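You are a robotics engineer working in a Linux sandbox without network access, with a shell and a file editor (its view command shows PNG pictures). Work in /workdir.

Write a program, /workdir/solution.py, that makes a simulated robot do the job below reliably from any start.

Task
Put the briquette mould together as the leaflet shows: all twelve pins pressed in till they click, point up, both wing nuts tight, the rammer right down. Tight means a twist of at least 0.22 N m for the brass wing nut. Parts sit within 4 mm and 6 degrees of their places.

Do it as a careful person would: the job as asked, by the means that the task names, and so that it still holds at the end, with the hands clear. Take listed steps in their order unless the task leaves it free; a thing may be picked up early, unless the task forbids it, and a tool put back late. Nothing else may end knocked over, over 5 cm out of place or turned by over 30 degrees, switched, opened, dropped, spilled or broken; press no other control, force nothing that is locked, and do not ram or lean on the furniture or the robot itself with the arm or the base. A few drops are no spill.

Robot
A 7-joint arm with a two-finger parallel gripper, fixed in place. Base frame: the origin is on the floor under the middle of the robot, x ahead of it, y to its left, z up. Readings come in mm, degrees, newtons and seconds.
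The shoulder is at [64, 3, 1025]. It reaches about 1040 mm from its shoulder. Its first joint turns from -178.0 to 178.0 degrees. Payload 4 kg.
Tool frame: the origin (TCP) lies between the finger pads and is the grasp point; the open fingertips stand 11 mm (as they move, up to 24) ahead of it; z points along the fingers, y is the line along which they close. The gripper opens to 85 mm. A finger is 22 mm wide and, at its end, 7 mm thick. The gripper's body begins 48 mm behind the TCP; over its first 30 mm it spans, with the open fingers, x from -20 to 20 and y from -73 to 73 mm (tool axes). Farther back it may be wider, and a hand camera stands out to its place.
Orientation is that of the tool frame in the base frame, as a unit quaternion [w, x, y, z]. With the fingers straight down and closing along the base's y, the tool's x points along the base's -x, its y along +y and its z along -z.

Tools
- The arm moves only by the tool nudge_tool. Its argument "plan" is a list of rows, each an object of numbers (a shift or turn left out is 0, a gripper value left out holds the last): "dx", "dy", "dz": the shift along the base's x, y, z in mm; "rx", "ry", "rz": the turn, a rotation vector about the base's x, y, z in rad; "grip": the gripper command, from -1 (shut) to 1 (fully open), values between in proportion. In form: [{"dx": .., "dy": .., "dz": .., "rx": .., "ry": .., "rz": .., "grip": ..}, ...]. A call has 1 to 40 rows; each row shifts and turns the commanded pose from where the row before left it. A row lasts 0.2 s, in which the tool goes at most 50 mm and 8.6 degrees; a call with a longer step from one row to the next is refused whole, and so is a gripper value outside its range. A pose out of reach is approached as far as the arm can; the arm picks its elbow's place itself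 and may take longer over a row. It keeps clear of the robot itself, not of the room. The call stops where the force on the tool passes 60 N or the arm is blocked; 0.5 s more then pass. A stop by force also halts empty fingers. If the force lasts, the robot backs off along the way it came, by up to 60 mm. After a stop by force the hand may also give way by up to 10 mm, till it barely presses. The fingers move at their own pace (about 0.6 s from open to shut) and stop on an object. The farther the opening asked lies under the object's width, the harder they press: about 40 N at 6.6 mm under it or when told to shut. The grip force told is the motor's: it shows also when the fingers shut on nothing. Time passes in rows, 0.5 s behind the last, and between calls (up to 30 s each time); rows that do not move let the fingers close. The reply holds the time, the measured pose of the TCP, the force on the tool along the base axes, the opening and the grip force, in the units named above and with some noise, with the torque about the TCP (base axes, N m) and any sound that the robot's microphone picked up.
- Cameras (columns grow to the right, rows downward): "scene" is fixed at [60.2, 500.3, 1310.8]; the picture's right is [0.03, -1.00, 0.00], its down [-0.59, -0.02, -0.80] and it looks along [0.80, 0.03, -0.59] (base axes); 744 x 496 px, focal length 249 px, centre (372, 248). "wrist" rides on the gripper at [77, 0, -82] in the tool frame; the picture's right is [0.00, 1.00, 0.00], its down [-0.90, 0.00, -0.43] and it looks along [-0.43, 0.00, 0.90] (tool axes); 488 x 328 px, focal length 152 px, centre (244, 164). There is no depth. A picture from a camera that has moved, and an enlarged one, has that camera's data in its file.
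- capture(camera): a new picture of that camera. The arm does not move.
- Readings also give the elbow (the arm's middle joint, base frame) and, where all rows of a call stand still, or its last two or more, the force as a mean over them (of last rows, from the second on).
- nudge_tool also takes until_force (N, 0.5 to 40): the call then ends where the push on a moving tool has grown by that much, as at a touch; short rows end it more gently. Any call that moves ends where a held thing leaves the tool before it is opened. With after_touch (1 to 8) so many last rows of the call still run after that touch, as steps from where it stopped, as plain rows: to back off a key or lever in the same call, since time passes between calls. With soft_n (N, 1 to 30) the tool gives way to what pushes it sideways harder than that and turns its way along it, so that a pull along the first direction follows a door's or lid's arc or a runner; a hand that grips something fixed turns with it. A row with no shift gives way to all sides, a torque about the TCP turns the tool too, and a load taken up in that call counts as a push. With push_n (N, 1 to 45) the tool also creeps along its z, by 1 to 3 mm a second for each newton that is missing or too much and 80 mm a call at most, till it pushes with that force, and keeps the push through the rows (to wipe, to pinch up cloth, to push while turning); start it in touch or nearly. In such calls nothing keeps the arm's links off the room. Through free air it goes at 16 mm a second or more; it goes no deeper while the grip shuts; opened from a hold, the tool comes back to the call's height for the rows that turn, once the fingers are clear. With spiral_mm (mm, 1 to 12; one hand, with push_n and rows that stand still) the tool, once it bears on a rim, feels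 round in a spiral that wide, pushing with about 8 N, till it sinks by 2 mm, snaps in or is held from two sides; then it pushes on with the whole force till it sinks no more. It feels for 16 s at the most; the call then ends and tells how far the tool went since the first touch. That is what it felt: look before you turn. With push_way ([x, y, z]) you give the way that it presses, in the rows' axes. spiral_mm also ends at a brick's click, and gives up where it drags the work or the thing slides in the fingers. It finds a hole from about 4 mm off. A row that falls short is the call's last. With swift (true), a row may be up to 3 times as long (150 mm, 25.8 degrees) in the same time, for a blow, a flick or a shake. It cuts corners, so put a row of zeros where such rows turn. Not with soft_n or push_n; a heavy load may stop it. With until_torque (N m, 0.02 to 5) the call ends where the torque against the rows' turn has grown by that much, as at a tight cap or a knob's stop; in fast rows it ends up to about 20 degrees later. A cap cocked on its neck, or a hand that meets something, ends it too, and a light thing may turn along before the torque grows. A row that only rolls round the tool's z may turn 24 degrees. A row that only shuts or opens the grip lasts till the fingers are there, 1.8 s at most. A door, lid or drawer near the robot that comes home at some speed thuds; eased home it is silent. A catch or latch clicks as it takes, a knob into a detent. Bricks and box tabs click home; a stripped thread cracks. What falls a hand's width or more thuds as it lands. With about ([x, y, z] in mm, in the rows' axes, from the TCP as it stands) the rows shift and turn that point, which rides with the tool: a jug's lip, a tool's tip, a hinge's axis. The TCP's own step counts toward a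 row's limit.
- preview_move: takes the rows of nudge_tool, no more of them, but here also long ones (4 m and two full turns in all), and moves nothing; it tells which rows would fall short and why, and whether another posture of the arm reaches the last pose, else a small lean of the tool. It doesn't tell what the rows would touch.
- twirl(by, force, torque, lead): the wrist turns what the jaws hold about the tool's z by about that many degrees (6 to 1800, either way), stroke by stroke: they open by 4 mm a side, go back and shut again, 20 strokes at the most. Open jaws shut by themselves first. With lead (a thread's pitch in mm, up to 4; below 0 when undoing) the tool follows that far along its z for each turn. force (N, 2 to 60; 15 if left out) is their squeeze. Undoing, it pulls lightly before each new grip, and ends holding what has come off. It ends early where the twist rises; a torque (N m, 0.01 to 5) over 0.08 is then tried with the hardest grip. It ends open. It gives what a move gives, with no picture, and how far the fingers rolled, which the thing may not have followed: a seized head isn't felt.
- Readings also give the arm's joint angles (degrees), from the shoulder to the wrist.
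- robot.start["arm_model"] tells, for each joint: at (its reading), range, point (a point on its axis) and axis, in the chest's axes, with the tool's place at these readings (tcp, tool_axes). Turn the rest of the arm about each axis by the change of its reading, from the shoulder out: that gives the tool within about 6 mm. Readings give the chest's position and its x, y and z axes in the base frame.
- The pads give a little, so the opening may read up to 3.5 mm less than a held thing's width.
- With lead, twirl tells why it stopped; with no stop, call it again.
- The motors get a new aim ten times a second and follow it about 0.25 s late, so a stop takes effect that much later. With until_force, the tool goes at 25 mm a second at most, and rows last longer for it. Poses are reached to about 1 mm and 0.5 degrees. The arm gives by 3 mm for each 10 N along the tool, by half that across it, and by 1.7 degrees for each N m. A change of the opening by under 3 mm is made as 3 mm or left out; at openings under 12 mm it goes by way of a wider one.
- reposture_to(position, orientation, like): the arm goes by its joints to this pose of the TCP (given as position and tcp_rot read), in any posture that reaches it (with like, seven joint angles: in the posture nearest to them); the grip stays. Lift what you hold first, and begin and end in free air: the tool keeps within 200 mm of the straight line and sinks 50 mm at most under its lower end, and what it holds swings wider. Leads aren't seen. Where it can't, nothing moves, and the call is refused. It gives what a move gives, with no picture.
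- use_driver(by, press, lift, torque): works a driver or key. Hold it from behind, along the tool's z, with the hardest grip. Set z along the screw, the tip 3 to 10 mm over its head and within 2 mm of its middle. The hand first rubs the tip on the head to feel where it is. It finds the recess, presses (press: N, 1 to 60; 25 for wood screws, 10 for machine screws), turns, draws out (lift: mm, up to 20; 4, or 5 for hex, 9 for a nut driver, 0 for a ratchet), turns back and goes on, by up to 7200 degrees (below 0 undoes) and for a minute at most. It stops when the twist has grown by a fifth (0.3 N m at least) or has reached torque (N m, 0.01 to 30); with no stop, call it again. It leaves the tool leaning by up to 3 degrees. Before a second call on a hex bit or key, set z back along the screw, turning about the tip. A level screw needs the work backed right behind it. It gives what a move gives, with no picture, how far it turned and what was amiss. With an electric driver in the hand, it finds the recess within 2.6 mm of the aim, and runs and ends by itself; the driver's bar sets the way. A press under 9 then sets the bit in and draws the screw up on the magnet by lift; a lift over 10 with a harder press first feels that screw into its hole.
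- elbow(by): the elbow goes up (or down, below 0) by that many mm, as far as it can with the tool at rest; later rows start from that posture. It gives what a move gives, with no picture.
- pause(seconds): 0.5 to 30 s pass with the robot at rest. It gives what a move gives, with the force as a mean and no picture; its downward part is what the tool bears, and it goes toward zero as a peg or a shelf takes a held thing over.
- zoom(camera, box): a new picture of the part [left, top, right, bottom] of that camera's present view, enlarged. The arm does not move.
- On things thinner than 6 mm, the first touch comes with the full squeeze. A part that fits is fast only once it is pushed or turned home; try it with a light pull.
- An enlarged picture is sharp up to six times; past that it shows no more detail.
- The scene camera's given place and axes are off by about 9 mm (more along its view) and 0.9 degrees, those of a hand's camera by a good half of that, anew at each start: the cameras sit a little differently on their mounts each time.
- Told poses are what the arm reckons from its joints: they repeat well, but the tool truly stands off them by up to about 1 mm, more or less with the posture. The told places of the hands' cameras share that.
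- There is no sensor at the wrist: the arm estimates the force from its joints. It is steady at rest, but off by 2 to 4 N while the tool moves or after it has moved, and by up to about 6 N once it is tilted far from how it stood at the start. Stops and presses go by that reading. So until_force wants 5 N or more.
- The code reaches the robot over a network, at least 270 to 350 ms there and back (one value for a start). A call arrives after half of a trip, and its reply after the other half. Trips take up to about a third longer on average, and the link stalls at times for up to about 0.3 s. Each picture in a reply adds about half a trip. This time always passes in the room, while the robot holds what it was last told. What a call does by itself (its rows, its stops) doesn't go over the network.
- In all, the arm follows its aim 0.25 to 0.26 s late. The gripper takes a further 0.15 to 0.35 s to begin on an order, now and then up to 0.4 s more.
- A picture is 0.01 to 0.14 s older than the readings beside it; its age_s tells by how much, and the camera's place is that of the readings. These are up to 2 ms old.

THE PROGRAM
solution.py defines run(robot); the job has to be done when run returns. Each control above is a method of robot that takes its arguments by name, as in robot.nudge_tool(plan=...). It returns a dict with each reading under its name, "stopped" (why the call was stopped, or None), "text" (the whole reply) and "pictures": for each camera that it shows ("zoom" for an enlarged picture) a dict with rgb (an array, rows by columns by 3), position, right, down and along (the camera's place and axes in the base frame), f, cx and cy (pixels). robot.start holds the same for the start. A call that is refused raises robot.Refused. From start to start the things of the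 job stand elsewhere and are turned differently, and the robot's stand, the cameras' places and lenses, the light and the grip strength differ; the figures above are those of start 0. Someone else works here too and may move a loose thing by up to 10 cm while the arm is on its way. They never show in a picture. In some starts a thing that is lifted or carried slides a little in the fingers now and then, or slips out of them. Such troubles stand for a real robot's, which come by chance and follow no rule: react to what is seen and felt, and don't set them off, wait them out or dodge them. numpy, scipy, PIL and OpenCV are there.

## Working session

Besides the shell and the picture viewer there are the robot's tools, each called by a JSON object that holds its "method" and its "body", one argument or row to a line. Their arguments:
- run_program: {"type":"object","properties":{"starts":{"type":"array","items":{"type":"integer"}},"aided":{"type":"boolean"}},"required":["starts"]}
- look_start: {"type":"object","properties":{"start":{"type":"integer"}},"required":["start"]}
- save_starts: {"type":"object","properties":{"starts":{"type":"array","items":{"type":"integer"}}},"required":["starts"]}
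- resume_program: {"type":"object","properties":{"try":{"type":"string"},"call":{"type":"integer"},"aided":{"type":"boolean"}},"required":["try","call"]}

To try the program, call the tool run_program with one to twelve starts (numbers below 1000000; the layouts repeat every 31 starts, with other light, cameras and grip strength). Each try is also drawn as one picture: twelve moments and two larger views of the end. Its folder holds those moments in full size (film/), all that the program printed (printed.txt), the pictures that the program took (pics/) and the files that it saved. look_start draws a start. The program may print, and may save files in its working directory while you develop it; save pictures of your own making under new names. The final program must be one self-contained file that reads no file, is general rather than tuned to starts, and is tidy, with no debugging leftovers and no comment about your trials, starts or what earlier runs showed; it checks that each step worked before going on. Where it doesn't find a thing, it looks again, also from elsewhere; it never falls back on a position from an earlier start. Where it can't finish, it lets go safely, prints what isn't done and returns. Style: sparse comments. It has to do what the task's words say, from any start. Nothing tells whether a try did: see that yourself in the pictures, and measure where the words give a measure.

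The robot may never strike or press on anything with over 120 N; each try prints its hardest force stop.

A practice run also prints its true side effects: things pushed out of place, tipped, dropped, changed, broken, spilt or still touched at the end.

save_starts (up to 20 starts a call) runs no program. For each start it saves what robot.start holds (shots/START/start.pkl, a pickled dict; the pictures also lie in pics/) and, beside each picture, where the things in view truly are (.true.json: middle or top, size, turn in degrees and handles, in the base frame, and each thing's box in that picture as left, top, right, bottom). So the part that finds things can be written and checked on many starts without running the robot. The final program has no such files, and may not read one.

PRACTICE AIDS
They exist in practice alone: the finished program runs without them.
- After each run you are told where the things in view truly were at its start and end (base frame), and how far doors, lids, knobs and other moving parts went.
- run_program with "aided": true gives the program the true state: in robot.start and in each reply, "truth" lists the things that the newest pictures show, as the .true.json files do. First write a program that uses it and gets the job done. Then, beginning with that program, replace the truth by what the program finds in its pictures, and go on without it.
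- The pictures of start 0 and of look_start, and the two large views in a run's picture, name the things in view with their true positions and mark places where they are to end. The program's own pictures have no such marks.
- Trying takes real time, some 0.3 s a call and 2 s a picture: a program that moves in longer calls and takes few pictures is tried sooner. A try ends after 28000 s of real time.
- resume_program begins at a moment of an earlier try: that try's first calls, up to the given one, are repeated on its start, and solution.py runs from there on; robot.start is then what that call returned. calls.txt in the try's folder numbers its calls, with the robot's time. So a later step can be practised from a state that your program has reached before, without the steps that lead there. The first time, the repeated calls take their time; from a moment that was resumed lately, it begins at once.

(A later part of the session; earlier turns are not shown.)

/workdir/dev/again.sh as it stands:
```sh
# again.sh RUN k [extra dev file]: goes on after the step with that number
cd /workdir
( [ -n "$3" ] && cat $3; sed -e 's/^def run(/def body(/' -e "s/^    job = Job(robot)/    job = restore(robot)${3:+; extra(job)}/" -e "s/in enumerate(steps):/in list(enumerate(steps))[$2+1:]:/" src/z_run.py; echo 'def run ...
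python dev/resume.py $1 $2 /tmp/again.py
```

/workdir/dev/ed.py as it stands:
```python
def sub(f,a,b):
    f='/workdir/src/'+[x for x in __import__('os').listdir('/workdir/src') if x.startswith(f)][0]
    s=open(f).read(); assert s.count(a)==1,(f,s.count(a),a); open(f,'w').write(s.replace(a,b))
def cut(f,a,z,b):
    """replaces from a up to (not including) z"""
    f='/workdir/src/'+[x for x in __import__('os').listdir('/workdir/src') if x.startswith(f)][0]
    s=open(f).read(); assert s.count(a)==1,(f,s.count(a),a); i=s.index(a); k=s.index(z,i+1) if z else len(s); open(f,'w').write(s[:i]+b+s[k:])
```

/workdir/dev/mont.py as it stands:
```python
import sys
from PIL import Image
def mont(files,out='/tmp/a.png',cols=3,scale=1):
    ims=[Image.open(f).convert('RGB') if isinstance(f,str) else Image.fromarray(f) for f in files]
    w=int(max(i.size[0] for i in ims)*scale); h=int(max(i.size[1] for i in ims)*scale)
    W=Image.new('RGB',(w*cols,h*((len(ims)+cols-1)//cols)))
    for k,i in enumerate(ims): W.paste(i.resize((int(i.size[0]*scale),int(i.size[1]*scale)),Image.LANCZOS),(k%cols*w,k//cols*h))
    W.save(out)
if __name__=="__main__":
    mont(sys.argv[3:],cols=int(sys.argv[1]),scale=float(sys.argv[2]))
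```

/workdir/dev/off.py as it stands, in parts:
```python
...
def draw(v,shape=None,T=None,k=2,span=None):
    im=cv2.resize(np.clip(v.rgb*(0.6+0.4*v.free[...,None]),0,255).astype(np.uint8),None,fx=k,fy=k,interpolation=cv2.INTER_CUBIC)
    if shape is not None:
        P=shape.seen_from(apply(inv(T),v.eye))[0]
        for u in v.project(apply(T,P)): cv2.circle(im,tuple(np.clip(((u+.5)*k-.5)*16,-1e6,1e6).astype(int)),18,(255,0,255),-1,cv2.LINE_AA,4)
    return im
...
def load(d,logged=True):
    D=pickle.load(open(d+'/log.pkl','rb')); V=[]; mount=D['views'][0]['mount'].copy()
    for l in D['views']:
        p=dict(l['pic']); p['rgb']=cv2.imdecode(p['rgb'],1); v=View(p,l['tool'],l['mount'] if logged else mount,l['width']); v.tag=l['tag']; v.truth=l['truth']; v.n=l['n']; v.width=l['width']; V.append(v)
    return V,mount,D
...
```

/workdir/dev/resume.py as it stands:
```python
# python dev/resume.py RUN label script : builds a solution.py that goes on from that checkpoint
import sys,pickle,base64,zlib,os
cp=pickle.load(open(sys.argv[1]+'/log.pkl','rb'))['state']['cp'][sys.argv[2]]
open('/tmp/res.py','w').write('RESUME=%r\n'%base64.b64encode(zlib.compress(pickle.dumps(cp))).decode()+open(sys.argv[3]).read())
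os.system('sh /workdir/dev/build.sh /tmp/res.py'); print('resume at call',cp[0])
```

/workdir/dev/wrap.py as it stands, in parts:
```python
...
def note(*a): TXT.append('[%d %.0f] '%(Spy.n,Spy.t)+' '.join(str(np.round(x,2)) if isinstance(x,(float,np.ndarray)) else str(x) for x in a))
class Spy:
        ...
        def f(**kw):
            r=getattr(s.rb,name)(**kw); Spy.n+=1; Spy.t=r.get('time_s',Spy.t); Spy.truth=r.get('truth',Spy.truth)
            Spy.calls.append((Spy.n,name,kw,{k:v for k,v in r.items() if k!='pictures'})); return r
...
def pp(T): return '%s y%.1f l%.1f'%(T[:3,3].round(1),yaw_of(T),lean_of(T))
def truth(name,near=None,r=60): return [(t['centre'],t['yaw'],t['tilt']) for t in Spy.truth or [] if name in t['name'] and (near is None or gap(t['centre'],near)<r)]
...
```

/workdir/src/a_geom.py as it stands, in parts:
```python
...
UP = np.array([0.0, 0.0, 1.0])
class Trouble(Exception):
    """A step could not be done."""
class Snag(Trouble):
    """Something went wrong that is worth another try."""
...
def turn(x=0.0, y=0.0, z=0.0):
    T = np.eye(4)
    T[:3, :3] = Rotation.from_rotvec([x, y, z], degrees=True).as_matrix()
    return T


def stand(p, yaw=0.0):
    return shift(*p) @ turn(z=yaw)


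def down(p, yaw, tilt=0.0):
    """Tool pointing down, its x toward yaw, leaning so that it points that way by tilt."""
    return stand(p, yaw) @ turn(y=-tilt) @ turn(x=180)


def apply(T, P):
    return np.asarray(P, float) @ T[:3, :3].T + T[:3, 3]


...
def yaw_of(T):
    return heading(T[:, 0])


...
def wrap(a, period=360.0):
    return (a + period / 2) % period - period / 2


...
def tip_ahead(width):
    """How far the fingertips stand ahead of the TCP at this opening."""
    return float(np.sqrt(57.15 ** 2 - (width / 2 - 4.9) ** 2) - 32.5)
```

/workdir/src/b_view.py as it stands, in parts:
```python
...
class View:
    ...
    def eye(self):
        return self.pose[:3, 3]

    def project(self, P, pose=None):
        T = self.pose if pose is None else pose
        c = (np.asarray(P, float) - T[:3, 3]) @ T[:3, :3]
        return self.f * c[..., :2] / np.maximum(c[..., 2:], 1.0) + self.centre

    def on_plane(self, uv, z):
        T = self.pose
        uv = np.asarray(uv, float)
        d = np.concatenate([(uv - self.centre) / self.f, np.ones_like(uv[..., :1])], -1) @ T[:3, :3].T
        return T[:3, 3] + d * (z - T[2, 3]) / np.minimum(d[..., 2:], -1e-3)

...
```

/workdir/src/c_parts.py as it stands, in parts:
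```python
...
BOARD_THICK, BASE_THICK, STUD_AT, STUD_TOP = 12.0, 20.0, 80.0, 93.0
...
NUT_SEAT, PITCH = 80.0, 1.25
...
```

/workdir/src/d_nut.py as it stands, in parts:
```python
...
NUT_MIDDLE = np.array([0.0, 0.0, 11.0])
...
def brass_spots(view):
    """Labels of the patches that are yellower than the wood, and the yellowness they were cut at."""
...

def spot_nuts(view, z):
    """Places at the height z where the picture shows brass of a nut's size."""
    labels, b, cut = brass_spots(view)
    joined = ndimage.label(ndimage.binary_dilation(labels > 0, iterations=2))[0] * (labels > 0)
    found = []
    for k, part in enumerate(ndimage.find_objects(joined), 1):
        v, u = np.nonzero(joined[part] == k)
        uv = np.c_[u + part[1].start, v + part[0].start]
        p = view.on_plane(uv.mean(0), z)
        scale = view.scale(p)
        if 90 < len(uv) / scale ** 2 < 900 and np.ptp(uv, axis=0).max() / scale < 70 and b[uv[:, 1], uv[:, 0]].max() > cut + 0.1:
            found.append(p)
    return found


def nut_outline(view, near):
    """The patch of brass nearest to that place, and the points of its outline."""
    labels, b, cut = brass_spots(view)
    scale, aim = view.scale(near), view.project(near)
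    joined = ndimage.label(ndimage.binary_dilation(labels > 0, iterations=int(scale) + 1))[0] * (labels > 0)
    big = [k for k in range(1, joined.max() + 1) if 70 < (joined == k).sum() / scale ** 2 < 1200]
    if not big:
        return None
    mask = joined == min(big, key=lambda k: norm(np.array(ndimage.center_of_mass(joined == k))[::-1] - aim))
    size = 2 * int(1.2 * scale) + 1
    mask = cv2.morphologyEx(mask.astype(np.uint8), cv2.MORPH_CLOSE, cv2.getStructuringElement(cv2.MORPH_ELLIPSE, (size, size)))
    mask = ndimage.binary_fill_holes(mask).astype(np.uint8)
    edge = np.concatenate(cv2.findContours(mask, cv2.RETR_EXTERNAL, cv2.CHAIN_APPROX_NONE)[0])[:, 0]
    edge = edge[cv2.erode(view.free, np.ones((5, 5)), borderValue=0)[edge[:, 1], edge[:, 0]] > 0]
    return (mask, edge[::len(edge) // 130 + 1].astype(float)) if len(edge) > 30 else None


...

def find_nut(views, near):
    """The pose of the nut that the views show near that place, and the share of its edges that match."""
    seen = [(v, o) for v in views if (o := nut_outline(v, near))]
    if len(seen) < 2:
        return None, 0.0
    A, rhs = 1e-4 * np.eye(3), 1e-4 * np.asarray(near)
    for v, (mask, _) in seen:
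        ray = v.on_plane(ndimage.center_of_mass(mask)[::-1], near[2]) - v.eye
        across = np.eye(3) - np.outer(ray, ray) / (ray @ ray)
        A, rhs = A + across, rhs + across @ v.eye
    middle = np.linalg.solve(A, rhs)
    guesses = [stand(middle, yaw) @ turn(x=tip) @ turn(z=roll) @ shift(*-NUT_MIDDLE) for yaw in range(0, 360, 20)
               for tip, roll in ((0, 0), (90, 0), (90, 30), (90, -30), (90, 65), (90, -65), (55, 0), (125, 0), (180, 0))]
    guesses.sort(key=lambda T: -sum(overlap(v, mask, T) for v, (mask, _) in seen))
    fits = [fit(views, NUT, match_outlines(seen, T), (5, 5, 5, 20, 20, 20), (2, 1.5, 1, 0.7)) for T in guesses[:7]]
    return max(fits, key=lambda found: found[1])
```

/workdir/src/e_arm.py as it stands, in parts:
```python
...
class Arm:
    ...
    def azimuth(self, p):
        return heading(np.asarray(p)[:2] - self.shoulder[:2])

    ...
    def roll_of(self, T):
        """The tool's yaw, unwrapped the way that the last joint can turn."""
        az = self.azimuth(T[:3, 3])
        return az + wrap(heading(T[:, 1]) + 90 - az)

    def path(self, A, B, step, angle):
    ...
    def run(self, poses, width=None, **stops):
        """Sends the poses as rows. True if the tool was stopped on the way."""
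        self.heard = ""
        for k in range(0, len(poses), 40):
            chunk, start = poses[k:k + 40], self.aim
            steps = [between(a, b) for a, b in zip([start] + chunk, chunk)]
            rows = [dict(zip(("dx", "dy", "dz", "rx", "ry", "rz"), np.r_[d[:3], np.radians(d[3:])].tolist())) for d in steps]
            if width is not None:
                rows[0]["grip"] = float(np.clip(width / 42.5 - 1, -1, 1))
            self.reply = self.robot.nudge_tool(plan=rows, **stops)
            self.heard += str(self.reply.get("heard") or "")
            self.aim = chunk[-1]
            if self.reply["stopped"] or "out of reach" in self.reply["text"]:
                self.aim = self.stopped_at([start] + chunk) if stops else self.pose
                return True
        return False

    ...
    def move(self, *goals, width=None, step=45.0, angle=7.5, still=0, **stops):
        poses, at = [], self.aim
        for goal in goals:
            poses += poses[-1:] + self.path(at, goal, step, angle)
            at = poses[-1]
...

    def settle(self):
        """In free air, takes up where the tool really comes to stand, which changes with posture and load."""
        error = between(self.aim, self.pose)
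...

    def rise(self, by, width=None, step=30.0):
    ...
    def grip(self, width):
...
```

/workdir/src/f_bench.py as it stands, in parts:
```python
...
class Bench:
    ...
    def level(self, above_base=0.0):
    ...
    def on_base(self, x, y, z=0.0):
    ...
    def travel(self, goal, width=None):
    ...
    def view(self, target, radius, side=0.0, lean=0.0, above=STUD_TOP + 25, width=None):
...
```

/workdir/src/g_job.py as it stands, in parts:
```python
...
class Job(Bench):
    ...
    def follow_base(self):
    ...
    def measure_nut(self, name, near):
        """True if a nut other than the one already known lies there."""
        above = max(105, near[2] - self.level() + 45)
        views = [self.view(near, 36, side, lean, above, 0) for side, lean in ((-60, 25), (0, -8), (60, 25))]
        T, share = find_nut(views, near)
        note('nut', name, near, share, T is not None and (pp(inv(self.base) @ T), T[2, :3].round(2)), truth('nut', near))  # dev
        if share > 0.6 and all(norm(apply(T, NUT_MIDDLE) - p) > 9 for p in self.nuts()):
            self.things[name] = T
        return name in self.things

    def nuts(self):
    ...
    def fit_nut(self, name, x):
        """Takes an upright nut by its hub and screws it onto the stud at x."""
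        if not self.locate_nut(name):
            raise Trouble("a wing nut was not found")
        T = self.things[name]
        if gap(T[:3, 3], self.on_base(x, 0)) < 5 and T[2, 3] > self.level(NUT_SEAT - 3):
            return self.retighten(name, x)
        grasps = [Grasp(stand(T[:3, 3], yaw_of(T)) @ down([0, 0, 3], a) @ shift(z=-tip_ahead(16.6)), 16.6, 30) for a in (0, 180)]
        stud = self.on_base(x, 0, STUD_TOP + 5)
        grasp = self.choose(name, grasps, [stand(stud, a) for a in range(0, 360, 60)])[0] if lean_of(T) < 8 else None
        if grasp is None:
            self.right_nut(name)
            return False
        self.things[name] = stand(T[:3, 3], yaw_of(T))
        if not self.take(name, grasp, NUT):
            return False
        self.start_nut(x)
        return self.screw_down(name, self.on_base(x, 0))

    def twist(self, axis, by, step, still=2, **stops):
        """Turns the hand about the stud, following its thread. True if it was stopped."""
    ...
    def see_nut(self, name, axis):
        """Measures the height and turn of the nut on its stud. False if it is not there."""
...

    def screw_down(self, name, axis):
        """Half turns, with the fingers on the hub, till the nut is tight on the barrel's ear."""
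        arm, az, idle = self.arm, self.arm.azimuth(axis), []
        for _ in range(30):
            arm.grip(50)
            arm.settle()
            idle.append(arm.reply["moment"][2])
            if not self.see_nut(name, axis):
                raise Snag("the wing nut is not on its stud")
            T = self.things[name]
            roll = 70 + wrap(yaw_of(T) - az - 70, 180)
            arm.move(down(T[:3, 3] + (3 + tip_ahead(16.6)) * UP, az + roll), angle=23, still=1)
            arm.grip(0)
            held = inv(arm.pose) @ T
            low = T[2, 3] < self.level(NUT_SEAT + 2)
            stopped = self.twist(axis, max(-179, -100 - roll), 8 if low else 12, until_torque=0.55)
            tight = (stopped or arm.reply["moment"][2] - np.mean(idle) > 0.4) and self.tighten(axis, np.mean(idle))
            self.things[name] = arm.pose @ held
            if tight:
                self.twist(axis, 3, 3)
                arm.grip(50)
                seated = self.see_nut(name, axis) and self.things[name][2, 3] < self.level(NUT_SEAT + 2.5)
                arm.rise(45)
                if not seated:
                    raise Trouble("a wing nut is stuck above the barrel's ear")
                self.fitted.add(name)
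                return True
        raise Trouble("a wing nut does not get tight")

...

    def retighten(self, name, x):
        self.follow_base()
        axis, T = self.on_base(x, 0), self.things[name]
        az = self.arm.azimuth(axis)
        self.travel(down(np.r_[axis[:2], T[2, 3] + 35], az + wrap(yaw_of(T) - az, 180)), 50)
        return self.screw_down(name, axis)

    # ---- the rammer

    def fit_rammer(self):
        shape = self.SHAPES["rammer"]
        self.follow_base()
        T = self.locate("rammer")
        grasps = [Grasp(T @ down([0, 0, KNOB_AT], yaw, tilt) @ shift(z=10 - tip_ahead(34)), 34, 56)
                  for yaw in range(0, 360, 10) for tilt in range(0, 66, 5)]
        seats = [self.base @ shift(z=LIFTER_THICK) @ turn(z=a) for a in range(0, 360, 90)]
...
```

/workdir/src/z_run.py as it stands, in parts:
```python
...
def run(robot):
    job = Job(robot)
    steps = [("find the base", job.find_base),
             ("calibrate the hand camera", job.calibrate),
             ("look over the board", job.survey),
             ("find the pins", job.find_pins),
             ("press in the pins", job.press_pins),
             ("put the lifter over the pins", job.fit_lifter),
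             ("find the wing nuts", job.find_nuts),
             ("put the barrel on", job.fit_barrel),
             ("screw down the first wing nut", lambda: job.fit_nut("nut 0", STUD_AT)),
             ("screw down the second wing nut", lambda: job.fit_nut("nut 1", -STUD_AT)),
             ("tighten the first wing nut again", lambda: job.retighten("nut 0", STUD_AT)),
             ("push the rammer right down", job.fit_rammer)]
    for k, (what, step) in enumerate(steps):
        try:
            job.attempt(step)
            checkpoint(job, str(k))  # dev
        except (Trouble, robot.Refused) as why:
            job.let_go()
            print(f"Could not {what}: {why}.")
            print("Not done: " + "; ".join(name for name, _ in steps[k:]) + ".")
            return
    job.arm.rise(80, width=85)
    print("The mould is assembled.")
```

```bash
cd /workdir && cat > /tmp/j3.py <<'E'
exec(open('/workdir/dev/off.py').read())
V,m,D=load('runs/022_start0')
mont([draw(v,k=1) for v in V if 470<v.n<531 and 'see_nut' in v.tag][:6],cols=3)
for n,name,kw,r in D['calls']:
    if 473<n<513 and name=='nudge_tool':
        P=kw['plan']; print(n,len(P),'rz%.0f dz%.1f'%(np.degrees(sum(p['rz'] for p in P)),sum(p['dz'] for p in P)),P[0].get('grip',''),np.array(r['position']),np.array(r['force']),np.array(r['moment']),r['gripper_width'],r['stopped'] and r['stopped'][:30],r.get('heard',''),np.array(r['joint angles']).round()[[2,4,6]])
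E
python /tmp/j3.py
```

```text
474 9 rz181 dz-1.4  [517.1 445.8 877.1] [-1.2 -1.6 -0.2] [ 0.41  0.03 -0.02] 49.6 None  [-64.  55.  73.]
475 2 rz0 dz0.0 -1.0 [516.9 445.5 877.1] [-2.2 -1.3 -0.5] [ 0.2   0.05 -0.03] 16.8 None  [-64.  55.  73.]
476 17 rz-179 dz-0.6  [516.4 446.1 877. ] [-2.  -0.1  2. ] [ 0.31 -0.12 -0.15] 15.7 stopped in row 7: the torque g  [-53.  46.  15.]
477 5 rz-4 dz-0.0  [516.4 446.  877. ] [ 0.  -0.6  1.8] [0.25 0.08 0.09] 15.9 None  [-52.  45.  12.]
478 5 rz-4 dz-0.0  [516.4 445.8 876.9] [-0.2 -3.4  0.5] [0.51 0.12 0.32] 15.9 None  [-52.  44.   9.]
479 5 rz-4 dz-0.0  [516.4 445.7 876.9] [-0.6 -1.6  1.1] [0.41 0.04 0.1 ] 15.9 None  [-51.  43.   4.]
480 2 rz0 dz0.0 0.17647058823529416 [516.4 445.7 876.9] [-0.7 -1.6  1. ] [ 0.42  0.04 -0.07] 49.9 None  [-51.  43.   4.]
482 3 rz28 dz-1.2  [516.4 445.8 875.4] [-0.9 -2.7  1.7] [ 0.56 -0.04 -0.01] 49.9 None  [-58.  50.  30.]
483 2 rz0 dz0.0 -1.0 [516.3 445.9 875.7] [-1.3 -3.   1.6] [ 0.53 -0.08 -0.01] 16.8 None  [-58.  50.  29.]
484 15 rz-153 dz-0.5  [516.2 445.8 875.4] [ 0.3 -0.8 -0.1] [0.2  0.11 0.04] 15.9 stopped in row 7: the torque g  [-47.  41. -28.]
485 5 rz-4 dz-0.0  [516.2 445.8 875.4] [-1.1 -0.5  1.4] [ 0.14 -0.12  0.05] 15.9 None  [-46.  40. -32.]
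486 5 rz-4 dz-0.0  [516.2 445.8 875.4] [-0.6 -2.2  0.7] [ 0.5  -0.01  0.13] 15.9 None  [-46.  39. -35.]
487 5 rz-4 dz-0.0  [516.2 445.8 875.3] [-2.2 -0.6  0.8] [ 0.21 -0.34  0.77] 16.8 None  [-45.  38. -38.]
488 5 rz-4 dz-0.0  [516.2 445.8 875.3] [-0.7 -1.4  0.4] [ 0.3  -0.01  0.14] 16.5 None  [-44.  38. -42.]
489 5 rz-4 dz-0.0  [516.2 445.8 875.2] [ 1.  -1.9  0.1] [0.33 0.15 0.11] 15.9 None  [-43.  37. -46.]
490 5 rz-4 dz-0.0  [516.2 445.8 875.2] [-0.5 -2.2  1.9] [ 0.41 -0.05  0.1 ] 15.9 None  [-42.  36. -50.]
491 2 rz0 dz0.0 0.17647058823529416 [516.2 445.8 875.1] [-0.4 -2.4  2.2] [0.41 0.02 0.02] 49.9 None  [-44.  37. -51.]
493 3 rz28 dz1.3  [517.2 445.1 877.1] [-0.6 -2.   0.5] [ 0.35  0.19 -0.15] 49.9 None  [-64.  55. -29.]
494 2 rz0 dz0.0 -1.0 [516.4 445.9 877. ] [-2.  -0.8  1.3] [ 0.53  0.24 -0.16] 16.8 None  [-64.  55. -29.]
495 11 rz-96 dz-0.3  [516.6 445.8 876.8] [-1.3  1.   1.1] [ 0.25 -0.1   0.13] 15.9 stopped in row 6: the torque g  [-56.  48. -75.]
496 5 rz-4 dz-0.0  [516.4 445.8 876.8] [-0.7 -2.7  1.6] [ 0.47 -0.06  0.57] 16.5 None  [-55.  47. -78.]
497 5 rz-4 dz-0.0  [516.4 445.9 876.8] [-0.5 -1.6  0.9] [0.37 0.04 0.11] 15.9 None  [-54.  46. -82.]
498 5 rz-4 dz-0.0  [516.3 445.9 876.8] [-0.5 -1.4  1.1] [ 0.3  -0.11  0.68] 16.5 None  [-54.  46. -85.]
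499 5 rz-4 dz-0.0  [516.4 445.9 876.8] [-1.  -1.6  0.5] [ 0.43 -0.13  0.18] 16.5 None  [-53.  45. -89.]
500 5 rz-4 dz-0.0  [516.4 445.9 876.8] [-0.5 -0.7  1.9] [0.21 0.   0.06] 15.9 None  [-52.  44. -93.]
501 5 rz-4 dz-0.0  [516.4 445.9 876.8] [-0.7 -1.3  1.9] [ 0.27 -0.04  0.05] 15.9 None  [-53.  45. -98.]
502 2 rz0 dz0.0 0.17647058823529416 [516.4 445.9 876.8] [-0.7 -1.5  1.8] [ 0.3  -0.03 -0.04] 49.9 None  [-53.  45. -98.]
504 11 rz207 dz0.3  [516.5 444.6 877.1] [-1.2 -0.8  1.7] [ 0.15 -0.12 -0.06] 49.9 None  [-80.  69. 102.]
505 2 rz0 dz0.0 -1.0 [516.5 445.7 877.3] [0.  2.8 0.7] [ 0.12 -0.17 -0.02] 16.8 None  [-80.  70. 101.]
506 17 rz-179 dz-0.6  [516.2 445.9 877.1] [-1.8 -1.2  1.4] [ 0.26 -0.13  0.07] 15.9 stopped in row 5: the torque g  [-61.  53.  56.]
507 5 rz-4 dz-0.0  [516.3 445.9 877.1] [-0.8 -2.   1. ] [ 0.14 -0.06  0.18] 15.9 None  [-61.  52.  52.]
508 5 rz-4 dz-0.0  [516.3 445.9 877.1] [-0.1 -1.5  1.5] [ 0.2  -0.02  0.47] 15.9 None  [-60.  52.  49.]
509 5 rz-4 dz-0.0  [516.3 445.8 877. ] [-1.9 -2.3  1.2] [ 0.42 -0.33  0.94] 16.8 None  [-59.  51.  46.]
510 4 rz3 dz0.0  [516.3 445.8 877. ] [-1.6 -2.6  0.9] [ 0.47 -0.17  0.28] 16.5 None  [-60.  51.  48.]
511 2 rz0 dz0.0 0.17647058823529416 [516.3 445.8 877.1] [-0.9 -2.1  1.3] [ 0.41 -0.04 -0.03] 50.5 None  [-60.  51.  48.]
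```

View /tmp/a.png

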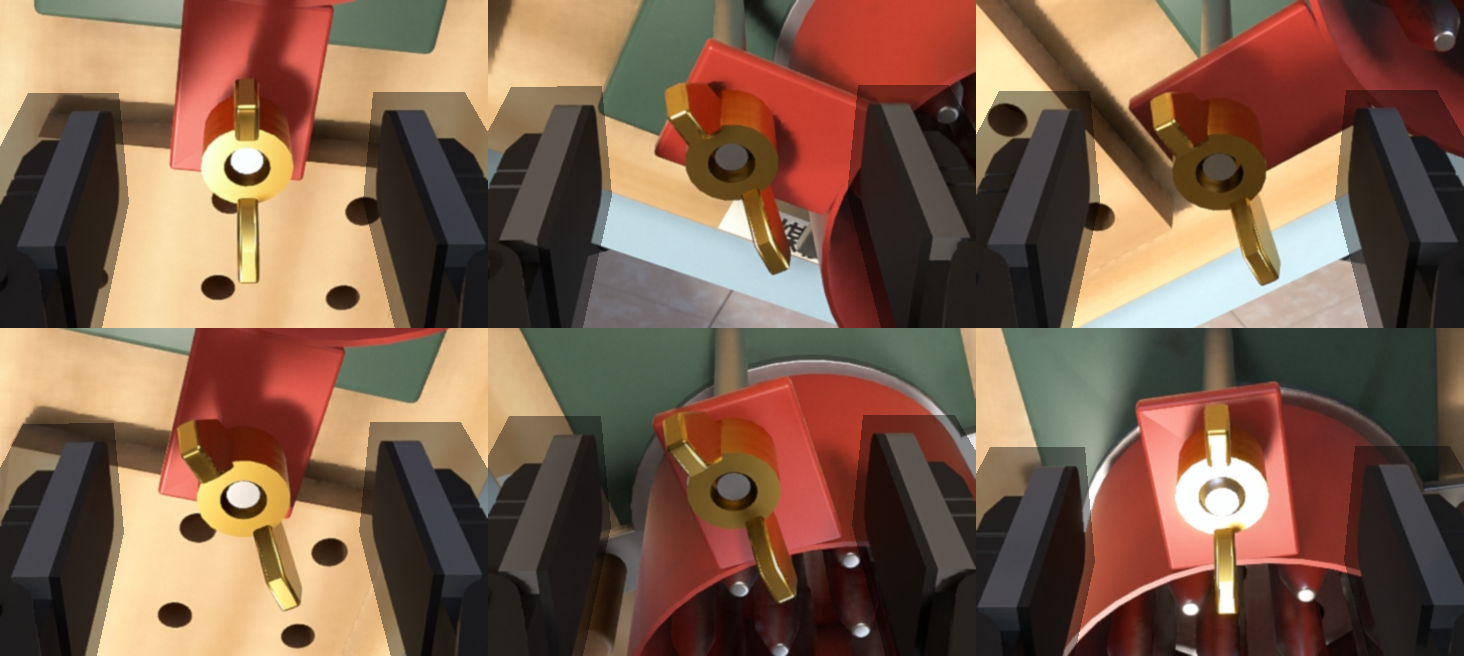

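```bash
cd /workdir && cat > /tmp/j4.py <<'E'
exec(open('/workdir/dev/off.py').read())
V,m,D=load('runs/022_start4')
S=[v for v in V if 198<v.n<212]
print([(v.n,v.tag) for v in S])
ims=[]
for v in S[1:4]:
    ims.append(draw(v,k=1))
for v in S[1:4]:
    lab,b,cut=brass_spots(v); print(cut)
    ims.append(np.stack([np.clip(b*400,0,255),(lab>0)*255,np.clip(b*400,0,255)],-1).astype(np.uint8))
mont(ims,cols=3)
print([t for v in V for t in v.truth if 'nut' in t['name']][-1])
E
python /tmp/j4.py; grep "tighten\|on stud" runs/019_start7/notes.txt | cut -c1-100 | tail -14
```

```text
[(199, 'view/locate_nut'), (201, 'view/measure_nut'), (203, 'view/measure_nut'), (205, 'view/measure_nut'), (207, 'view/measure_nut'), (209, 'view/measure_nut'), (211, 'view/measure_nut')]
0.31344247
0.3149119
0.31378254
{'name': 'brass wing nut', 'centre': [452.0, 367.0, 857.0], 'size': [42.0, 17.0, 22.0], 'yaw': -64.0, 'tilt': 0, 'foot_top_z': [846.0, 869.0]}
[469 1028] on stud 86.31 0.95 [ 0.3  0.2 -0.9] 0.21
[474 1041] on stud 85.34 0.91 [0.2 0.1 1.2] -0.11
[479 1053] on stud 84.81 0.96 [ 0.3  0.2 -0.2] 0.11
[484 1067] on stud 84.25 0.88 [0.3 0.3 1.1] 0.05
[489 1079] on stud 83.75 0.95 [0.3 0.2 0.7] 0.17
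[494 1092] on stud 82.83 0.99 [ 0.6  0.5 -0.8] 0.04
[499 1106] on stud 82.62 0.62 [0.3 0.2 1.1] 0.07
[504 1120] on stud 81.33 0.95 [ 0.4  0.4 24.9] 0.2
[509 1137] on stud 80.5 0.9 [ 0.1  0.5 26.1] 0.08
[522 1169] tighten [4.2 2.3 2.4 3.2 1.9 3.1 3.9 1.8 1.  1.7] 16.0 
[524 1171] on stud 78.83 0.94 [-0.   0.5 27.5] 0.03
[529 1185] on stud 80.75 0.91 [ 0.3  0.3 26.8] 0.07
[535 1199] tighten [11.  11.4 11. ] 12.0 
[538 1203] on stud 79.29 0.95 [ 0.5  0.7 20.2] 0.08
```

View /tmp/a.png

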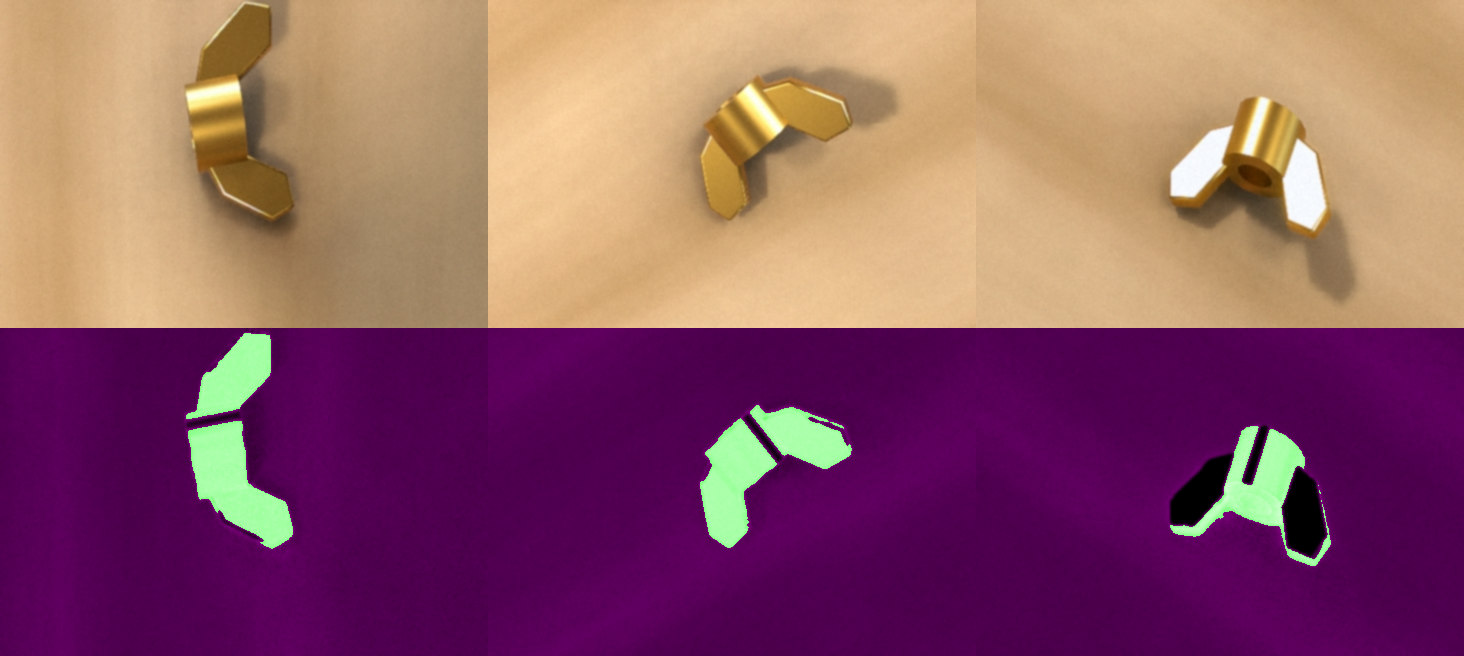

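```bash
cd /workdir && cat > /tmp/e3.py <<'E'
exec(open('/workdir/dev/ed.py').read())
sub('d_n','''def spot_nuts(view, z):''','''def with_glare(view, brass, scale):
    """Adds the small white patches that touch the brass."""
    pale = view.rgb.min(2)
    labels, count = ndimage.label((pale > 0.8 * view.rgb.max(2)) & (pale > 1.2 * np.median(pale)) & (view.free > 0))
    small = np.bincount(labels.ravel()) < 300 * scale ** 2
    touching = np.isin(np.arange(count + 1), labels[ndimage.binary_dilation(brass, iterations=3)])
    return brass | (small & touching)[labels]


def spot_nuts(view, z):''')
sub('d_n','''    joined = ndimage.label(ndimage.binary_dilation(labels > 0, iterations=2))[0] * (labels > 0)
''','''    brass = with_glare(view, labels > 0, view.f / (view.eye[2] - z))
    joined = ndimage.label(ndimage.binary_dilation(brass, iterations=2))[0] * brass
''')
sub('d_n','''    labels, b, cut = brass_spots(view)
    scale, aim = view.scale(near), view.project(near)
    joined = ndimage.label(ndimage.binary_dilation(labels > 0, iterations=int(scale) + 1))[0] * (labels > 0)
''','''    scale, aim = view.scale(near), view.project(near)
    brass = with_glare(view, brass_spots(view)[0] > 0, scale)
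    joined = ndimage.label(ndimage.binary_dilation(brass, iterations=int(scale) + 1))[0] * brass
''')
cut('d_n','''def find_nut(views, near):''','''    A, rhs =''','''def find_nut(views, near):
    """The pose of the nut that the views show near that place, and the share of its edges that match."""
    seen, best = [(v, o) for v in views if (o := nut_outline(v, near))], (None, 0.0)
    for some in [seen] + [seen[:k] + seen[k + 1:] for k in range(len(seen))]:
        if len(some) > 1 and best[1] < 0.7:
            best = max(best, fit_nut_outlines(views, some, near), key=lambda found: found[1])
    return best


def fit_nut_outlines(views, seen, near):
''')
E
python /tmp/e3.py; cat > /tmp/j5.py <<'E'
exec(open('/workdir/dev/off.py').read())
import time
def tri(vs):
    A=np.zeros((3,3));b=np.zeros(3)
    for v in vs:
        r=v.on_plane(np.array(v.free.shape[::-1])/2,750)-v.eye; M=np.eye(3)-np.outer(r,r)/(r@r); A+=M;b+=M@v.eye
    return np.linalg.solve(A,b)
for d in sys.argv[1:]:
    V,m,D=load(d); S=[v for v in V if 'measure_nut' in v.tag]; out=[]
    for i in range(0,len(S),3):
        t0=time.time(); near=tri(S[i:i+3]); T,q=find_nut(S[i:i+3],near); out.append('%d:%.2f(%.0fs)'%(S[i+2].n,q,time.time()-t0))
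    print(d,*out)
    print([(v.n,len(spot_nuts(v,753))) for v in V if v.tag=='view/locate_nut'])
E
python /tmp/j5.py runs/022_start4 runs/022_start0
```

```text
runs/022_start4 205:0.80(1s) 211:0.89(1s) 217:0.87(1s) 225:0.84(1s) 239:0.81(1s) 254:0.00(0s) 275:0.00(0s) 342:0.89(1s) 361:0.86(1s) 379:0.80(1s) 479:0.89(1s) 489:0.92(1s) 497:0.00(0s) 514:0.00(0s) 522:0.00(0s) 541:0.00(0s)
[(199, 2), (219, 2), (227, 3), (229, 2), (231, 3), (233, 2), (241, 0), (243, 1), (245, 1), (256, 0), (258, 0), (260, 0), (262, 0), (264, 0), (266, 1), (277, 0), (279, 0), (473, 1), (481, 1), (483, 2), (491, 2), (499, 1), (501, 0), (503, 1), (505, 1), (516, 1), (524, 0), (526, 0), (528, 0), (530, 0), (532, 1), (543, 0), (545, 0)]
runs/022_start0 205:0.86(1s) 213:0.88(1s) 280:0.89(1s) 297:0.86(1s) 316:0.88(1s) 411:0.76(1s) 428:0.89(1s)
[(199, 2), (207, 2)]
```

```bash
cd /workdir && cat > /tmp/e4.py <<'E'
exec(open('/workdir/dev/ed.py').read())
cut('g_','''        above = max(105, near[2]''','''        if share > 0.6 and all(''','''        above = max(105, near[2] - self.level() + 45)
        for ways in (((-60, 25), (0, -8), (60, 25)), ((-90, 12), (-20, 20), (35, 10))):
            T, share = find_nut([self.view(near, 36, side, lean, above, 0) for side, lean in ways], near)
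            note('nut', name, near, share, T is not None and (pp(inv(self.base) @ T), T[2, :3].round(2)), truth('nut', near))  # dev
            if not 0.25 < share < 0.65:
                break
            near = np.r_[apply(T, NUT_MIDDLE)[:2], near[2]]
''')
sub('g_','''        """Takes an upright nut by its hub and screws it onto the stud at x."""''','''        """Takes an upright nut by its hub and runs it down the stud at x."""''')
sub('g_','''            return self.retighten(name, x)
''','''            return self.go_to_nut(name, x) and self.run_down(name, x)
''')
sub('g_','''        return self.screw_down(name, self.on_base(x, 0))
''','''        return self.run_down(name, x)
''')
cut('g_','''    def screw_down(self''','''    # ---- the rammer''','''    def go_to_nut(self, name, x):
        self.follow_base()
        axis, T = self.on_base(x, 0), self.things[name]
        az = self.arm.azimuth(axis)
        self.travel(down(np.r_[axis[:2], T[2, 3] + 35], az + wrap(yaw_of(T) - az, 180)), 50)
        return True

    def stroke(self, name, axis, most, step):
        """Takes the hub of the nut on its stud and turns it down by that much at most. Returns the turn, and if it was stopped."""
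        arm, T, az = self.arm, self.things[name], self.arm.azimuth(axis)
        roll = 70 + wrap(yaw_of(T) - az - 70, 180)
        arm.move(down(T[:3, 3] + (3 + tip_ahead(16.6)) * UP, az + roll), angle=23, still=1)
        arm.grip(0)
        stopped = self.twist(axis, -min(most, 100 + roll), step, until_torque=0.55)
        by = az + roll - arm.roll_of(arm.pose)
        self.things[name] = T @ stand(-PITCH * by / 360 * UP, -by)
        return by, stopped

    def open_on_nut(self, name, axis):
        self.arm.grip(50)
        self.arm.settle()
        if not self.see_nut(name, axis):
            raise Snag("a wing nut was not seen on its stud")
        return self.things[name][2, 3] - self.level(NUT_SEAT)

    def run_down(self, name, x):
        """Turns the nut till it is just over the barrel's ear. Tightened by itself, it would cock the barrel."""
        axis, heights = self.on_base(x, 0), np.zeros(0)
        for _ in range(30):
            heights = np.r_[heights[-6:], self.open_on_nut(name, axis)]
            left = (np.median(heights) - 0.3) / PITCH * 360
            by, stopped = self.stroke(name, axis, min(left, 179), 12) if left > 25 else (0, True)
            heights -= PITCH * by / 360
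            if stopped:
                self.arm.grip(50)
                self.arm.rise(45)
                return True
        raise Trouble("a wing nut does not run down its stud")

    def tighten(self, name, x):
        self.go_to_nut(name, x)
        arm, axis, idle = self.arm, self.on_base(x, 0), [self.arm.reply["moment"][2]]
        for _ in range(12):
            self.open_on_nut(name, axis)
            idle.append(arm.reply["moment"][2])
            stopped = self.stroke(name, axis, 179, 8)[1]
            held = inv(arm.pose) @ self.things[name]
            tight = (stopped or arm.reply["moment"][2] - np.mean(idle) > 0.4) and self.ease_home(axis, np.mean(idle))
            self.things[name] = arm.pose @ held
            if tight:
                self.twist(axis, 3, 3)
                if self.open_on_nut(name, axis) < 1.8:
                    arm.rise(45)
                    return True
        raise Trouble("a wing nut does not get tight on the barrel's ear")

    def ease_home(self, axis, idle):
        """Turns on in small steps. True once the twist is well above what is asked, False if it stays slack."""
        twists, tight = [], False
        while len(twists) < 15:
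            self.twist(axis, -4, 5, 4)
            twists.append(self.arm.reply["moment"][2] - idle)
            tight = twists[-1] > 0.9 or np.sum(twists[-2:]) > 2 * 0.62
            if tight or len(twists) > 2 and np.mean(twists[-3:]) < 0.25:
                break
        note('tighten', np.array(twists) * 10, self.arm.width, self.arm.heard, truth('nut', axis), truth('barrel'))  # dev
        return tight

''')
cut('z_','''             ("screw down the first''','''             ("push the rammer''','''             ("put on the first wing nut", lambda: job.fit_nut("nut 0", STUD_AT)),
             ("put on the second wing nut", lambda: job.fit_nut("nut 1", -STUD_AT)),
             ("tighten the second wing nut", lambda: job.tighten("nut 1", -STUD_AT)),
             ("tighten the first wing nut", lambda: job.tighten("nut 0", STUD_AT)),
             ("check the second wing nut", lambda: job.tighten("nut 1", -STUD_AT)),
''')
E
python /tmp/e4.py; sh dev/again.sh runs/022_start4 7
```

```text
1945 solution.py
resume at call 336
```

{"method": "resume_program", "body": {
  "try": "022_start4",
  "call": 336,
  "aided": true
}}

```text
start 4: the program ran to its end; ended at 1266 s after 225 calls; force stops 0; side effects: none; picture: runs/023_start4/film.png
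truly, at the start (base frame, mm): briquette lifter middle [548.0, 272.0, 767.0], turned -45.0 degrees; mould barrel middle [807.0, 235.0, 784.0], turned -60.0 degrees; coal rammer middle [333.0, 678.0, 805.0], turned -63.0 degrees; core pin middle [145.0, 598.0, 789.0], turned -45.0 degrees; core pin middle [176.0, 566.0, 789.0], turned -45.0 degrees; core pin middle [207.0, 535.0, 789.0], turned -45.0 degrees; core pin middle [238.0, 504.0, 789.0], turned -45.0 degrees; core pin middle [180.0, 633.0, 789.0], turned -45.0 degrees; core pin middle [211.0, 602.0, 789.0], turned -45.0 degrees; core pin middle [242.0, 571.0, 789.0], turned -45.0 degrees; core pin middle [273.0, 540.0, 789.0], turned -45.0 degrees; core pin middle [215.0, 668.0, 789.0], turned -45.0 degrees; core pin middle [247.0, 637.0, 789.0], turned -45.0 degrees; core pin middle [278.0, 606.0, 789.0], turned -45.0 degrees; core pin middle [309.0, 575.0, 789.0], turned -45.0 degrees; brass wing nut middle [566.0, 68.0, 743.0], turned 102.0 degrees
truly, at the end (base frame, mm): briquette lifter middle [396.0, 425.0, 787.0], turned 135.0 degrees; mould barrel middle [396.0, 424.0, 810.0], turned -44.0 degrees; coal rammer middle [334.0, 677.0, 805.0], turned -63.0 degrees; core pin middle [362.0, 438.0, 794.0], turned -41.0 degrees; core pin middle [430.0, 438.0, 793.0], turned -48.0 degrees; core pin middle [381.0, 424.0, 795.0], turned -45.0 degrees; core pin middle [411.0, 424.0, 794.0], turned -44.0 degrees; core pin middle [363.0, 410.0, 794.0], turned -49.0 degrees; core pin middle [430.0, 410.0, 793.0], turned -41.0 degrees; core pin middle [410.0, 458.0, 794.0], turned -42.0 degrees; core pin middle [396.0, 439.0, 793.0], turned -46.0 degrees; core pin middle [382.0, 390.0, 794.0], turned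 -41.0 degrees; core pin middle [410.0, 390.0, 793.0], turned -49.0 degrees; core pin middle [382.0, 458.0, 794.0], turned -49.0 degrees; core pin middle [396.0, 409.0, 794.0], turned -46.0 degrees; brass wing nut middle [453.0, 368.0, 858.0], turned -123.0 degrees
Could not tighten the second wing nut: row 1 steps farther than a row can; nothing moved.
Not done: tighten the second wing nut; tighten the first wing nut; check the second wing nut; push the rammer right down.
```

```bash
cd /workdir && grep -v "\] push\|\] base\|\] in \|\] pin \|check\|held" runs/023_start4/notes.txt | cut -c1-170 | awk '/on stud/{printf "%s ", $5; next}{print}' | tail -32; python - <<'E'
import pickle,numpy as np
np.set_printoptions(precision=1,suppress=True,linewidth=200)
D=pickle.load(open('/workdir/runs/023_start4/log.pkl','rb'))
for n,name,kw,r in D['calls'][-12:]:
    if name=='nudge_tool':
        P=kw['plan']; print(n,len(P),'rz%.0f dz%.1f'%(np.degrees(sum(p['rz'] for p in P)),sum(p['dz'] for p in P)),P[0].get('grip',''),np.array(r['position']),np.array(r['force']),np.array(r['moment']),r['gripper_width'],r['stopped'] and r['stopped'][:30],r.get('heard',''),np.array(r['joint angles']).round()[[2,4,6]])
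E
```

```text
[342 721] nut nut 0 [566.3  67.8 743.5] 0.85 ('[ 366.5 -142.9  -22.9] y147.1 l90.3', array([ 0.,  1., -0.])) [([566.0, 68.0, 743.0], 102.0, 90)]
[342 721] upright None inf
[342 721] flat (10, np.float64(-4.3), 24, 35) -2.51
[346 736] take nut 0 [ 0.6 -0.3  0.4 -0.2 -0.1  0.2] tilt 24.02 width 9.53 10.1 [1.3, 0.1, 0.6] [([566.0, 67.0, 743.0], 101.0, 90)]
[351 746] set nut 0 -0.32 10.1 [([484.0, 269.0, 755.0], 15.0, 91)]
[355 762] unwound 480 [32.7, 23.9, -1.4, 76.0, 0.4, 80.1, 0.0]
[361 775] nut nut 0 [484.8 270.  754.1] 0.83 ('[162.6 -42.8 -11.8] y60.1 l89.7', array([0.3, 1. , 0. ])) [([484.0, 269.0, 755.0], 15.0, 90)]
[361 775] upright (10, np.float64(-8.0), 61, 37) -5.05
[365 787] take nut 0 [-0.5 -0.3 -0.1  0.1  0.1  0.2] tilt 60.91 width 9.53 10.1 [0.6, 1.5, -1.4] [([483.0, 269.0, 755.0], 14.0, 90)]
[371 804] set nut 0 0.04 10.1 [([483.0, 270.0, 758.0], -60.0, 1)]
[379 822] nut nut 0 [483.2 269.6 757.2] 0.87 ('[171.5 -48.1 -19.9] y165.3 l0.4', array([-0.,  0.,  1.])) [([483.0, 270.0, 758.0], -60.0, 0)]
[383 835] take nut 0 [ 0.2  0.2  0.1 -0.1 -0.1  0.2] tilt 0.0 width 16.6 16.8 [0.1, -0.4, -0.9] [([484.0, 270.0, 758.0], -60.0, 0)]
[390 855] stud -5.19 True 0.0 [1.0, 0.8, -2.5] 16.8
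86.76 86.4 85.66 85.05 84.36 83.6 82.82 82.48 82.04 81.47 80.91 80.17 [452 1006] unwound 480 [43.3, 23.8, 0.3, 76.0, -0.1, 80.2, 0.0]
[460 1022] nut nut 1 [643.5 160.5 752.5] 0.85 ('[368.8  -0.7 -11.5] y10.1 l89.0', array([0.3, 0.9, 0. ])) []
[460 1022] upright (10, np.float64(-8.1), 61, 36) -5.31
[464 1033] take nut 1 [-0.7 -0.4 -0.7 -0.1  0.3  0.1] tilt 61.09 width 9.53 10.5 [-0.9, 1.7, -2.0] []
[469 1047] set nut 1 0.1 10.5 []
[477 1065] nut nut 1 [482.9 270.6 757.2] 0.75 ('[170.  -47.9 -19.8] y163.8 l0.7', array([0., 0., 1.])) []
[481 1078] take nut 1 [-0.  -0.4  0.1 -0.3 -0.2  0. ] tilt 0.0 width 16.6 16.8 [1.4, -0.4, 0.2] []
[489 1099] stud -5.5 True 0.0 [0.9, 1.1, -2.2] 16.8
87.98 87.45 86.65 86.04 85.1 84.68 83.95 83.47 82.87 81.96 81.33 80.46 [554 1257] unwound 480 [58.7, 23.9, -1.5, 76.0, 0.7, 80.0, -0.3]
79.71 549 2 rz0 dz0.0 -1.0 [340.2 480.4 874.9] [0.8 1.5 0.9] [-0.1  0.2 -0.1] 16.8 None  [-83.  67.  70.]
550 15 rz-156 dz-0.5  [339.8 480.9 874.4] [-0.8  1.3 -1.6] [-0.1  0.  -0.1] 16.0 stopped in row 10: the torque   [-60.  49. -35.]
551 2 rz0 dz0.0 0.17647058823529416 [339.8 480.9 874.5] [-0.1  0.1 -2.1] [-0.1  0.1 -0.1] 49.9 None  [-60.  49. -35.]
552 3 rz0 dz45.0  [339.4 480.3 919.8] [-0.1 -0.2 -0.8] [-0.   0.1  0. ] 49.9 None  [-63.  46. -33.]
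553 4 rz0 dz126.7  [ 339.1  480.5 1046.4] [ 2.5 -0.6 -0.3] [ 0.   0.4 -0.1] 49.9 None  [-65.  42. -26.]
555 6 rz-8 dz-121.0 -1.0 [349.  364.8 925.3] [-0.7  1.1  0.2] [-0.2  0.1  0. ] 0.0 None  [ 0. -0.  1.]
557 7 rz6 dz-43.9 0.17647058823529416 [338.9 480.6 881.1] [0.5 2.  0.4] [-0.3  0.   0. ] 50.7 None  [-0.  0. -2.]
558 2 rz0 dz0.0 0.17647058823529416 [338.9 480.7 881.4] [0.5 2.1 0.4] [-0.3  0.   0. ] 50.7 None  [-0.  0. -2.]
560 3 rz0 dz40.0  [339.1 480.6 921.7] [ 1.7  1.4 -1.1] [-0.2  0.2 -0.2] 50.7 None  [-0.  0. -2.]
```

```bash
cd /workdir && cat > /tmp/e5.py <<'E'
exec(open('/workdir/dev/ed.py').read())
sub('g_','''        arm.move(down(T[:3, 3] + (3 + tip_ahead(16.6)) * UP, az + roll), angle=23, still=1)
''','''        back, goal = arm.roll_of(arm.aim) - az - roll, down(T[:3, 3] + (3 + tip_ahead(16.6)) * UP, az + roll)
        rolls = [arm.aim @ turn(z=a) for a in np.linspace(0, back, int(abs(back) / 23) + 2)[1:]]
        arm.run(rolls + arm.path(rolls[-1], goal, 15, 5) + [goal])
''')
sub('e_','''            self.reply = self.robot.nudge_tool(plan=rows, **stops)
''','''            try:
                self.reply = self.robot.nudge_tool(plan=rows, **stops)
            except self.robot.Refused as why:
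                raise Snag(f"a move was refused ({why})") from why
''')
E
python /tmp/e5.py; sh dev/again.sh runs/023_start4 9
```

```text
1950 solution.py
resume at call 552
```

{"method": "resume_program", "body": {
  "try": "023_start4",
  "call": 552,
  "aided": true
}}

```text
start 4: the program ran to its end; ended at 1413 s after 81 calls; force stops 0; side effects: none; picture: runs/024_start4/film.png
truly, at the start (base frame, mm): briquette lifter middle [548.0, 272.0, 767.0], turned -45.0 degrees; mould barrel middle [807.0, 235.0, 784.0], turned -60.0 degrees; coal rammer middle [333.0, 678.0, 805.0], turned -63.0 degrees; core pin middle [145.0, 598.0, 789.0], turned -45.0 degrees; core pin middle [176.0, 566.0, 789.0], turned -45.0 degrees; core pin middle [207.0, 535.0, 789.0], turned -45.0 degrees; core pin middle [238.0, 504.0, 789.0], turned -45.0 degrees; core pin middle [180.0, 633.0, 789.0], turned -45.0 degrees; core pin middle [211.0, 602.0, 789.0], turned -45.0 degrees; core pin middle [242.0, 571.0, 789.0], turned -45.0 degrees; core pin middle [273.0, 540.0, 789.0], turned -45.0 degrees; core pin middle [215.0, 668.0, 789.0], turned -45.0 degrees; core pin middle [247.0, 637.0, 789.0], turned -45.0 degrees; core pin middle [278.0, 606.0, 789.0], turned -45.0 degrees; core pin middle [309.0, 575.0, 789.0], turned -45.0 degrees; brass wing nut middle [566.0, 68.0, 743.0], turned 102.0 degrees
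truly, at the end (base frame, mm): briquette lifter middle [396.0, 425.0, 787.0], turned 135.0 degrees; mould barrel middle [396.0, 424.0, 809.0], turned -45.0 degrees; coal rammer middle [396.0, 423.0, 830.0], turned -45.0 degrees; core pin middle [362.0, 438.0, 793.0], turned -41.0 degrees; core pin middle [430.0, 438.0, 793.0], turned -48.0 degrees; core pin middle [381.0, 424.0, 795.0], turned -45.0 degrees; core pin middle [411.0, 424.0, 794.0], turned -45.0 degrees; core pin middle [362.0, 410.0, 794.0], turned -49.0 degrees; core pin middle [430.0, 410.0, 793.0], turned -41.0 degrees; core pin middle [410.0, 458.0, 794.0], turned -42.0 degrees; core pin middle [396.0, 439.0, 793.0], turned -46.0 degrees; core pin middle [382.0, 390.0, 794.0], turned -41.0 degrees; core pin middle [410.0, 390.0, 793.0], turned -49.0 degrees; core pin middle [382.0, 458.0, 793.0], turned -49.0 degrees; core pin middle [396.0, 409.0, 794.0], turned -46.0 degrees; brass wing nut middle [453.0, 367.0, 858.0], turned 94.0 degrees
The mould is assembled.
```

```bash
cd /workdir; grep -v "\] push\|\] base\|\] in \|\] pin \|check\|held" runs/024_start4/notes.txt | cut -c1-190 | awk '/on stud/{printf "%s ", $5; next}{print}' | tail -32
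```

```text
[554 1266] unwound 480 [58.8, 24.0, -1.3, 75.7, 0.5, 80.3, -0.4]
79.12 [566 1286] tighten [3.1 5.5 6.2 8.3] 17.9  [] [([396.0, 424.0, 810.0], -44.0, 0)]
79.3 80.5 80.21 [590 1335] tighten [1.6 5.5 5.5 5.1 5.9 6.5 7. ] 18.7  [([453.0, 368.0, 858.0], 94.0, 0)] [([396.0, 424.0, 809.0], -45.0, 0)]
80.3 79.57 [604 1356] tighten [6.8 8.2] 20.3  [] [([396.0, 424.0, 809.0], -45.0, 0)]
79.11 [616 1376] locate rammer 0.6 [333.9 677.6 747.7] y27.3 l0.0 0.58 [([334.0, 678.0, 805.0], -63.0, 0)]
[616 1376] grasp [ -2.3  -0.4 115.2] 10.0 10.0
[620 1387] take rammer [-0.1  0.3  0.2  0.2 -0.1  0.2] tilt 10.0 width 34 33.5 [1.4, -1.2, -1.2] [([334.0, 677.0, 805.0], -63.0, 0)]
[627 1402] slip on rammer 0 3.52 [0.0, 1.4, -0.9] [([396.0, 423.0, 830.0], -45.0, 0)]
[632 1411] knob 0.5 [([396.0, 423.0, 830.0], -45.0, 0)]
```

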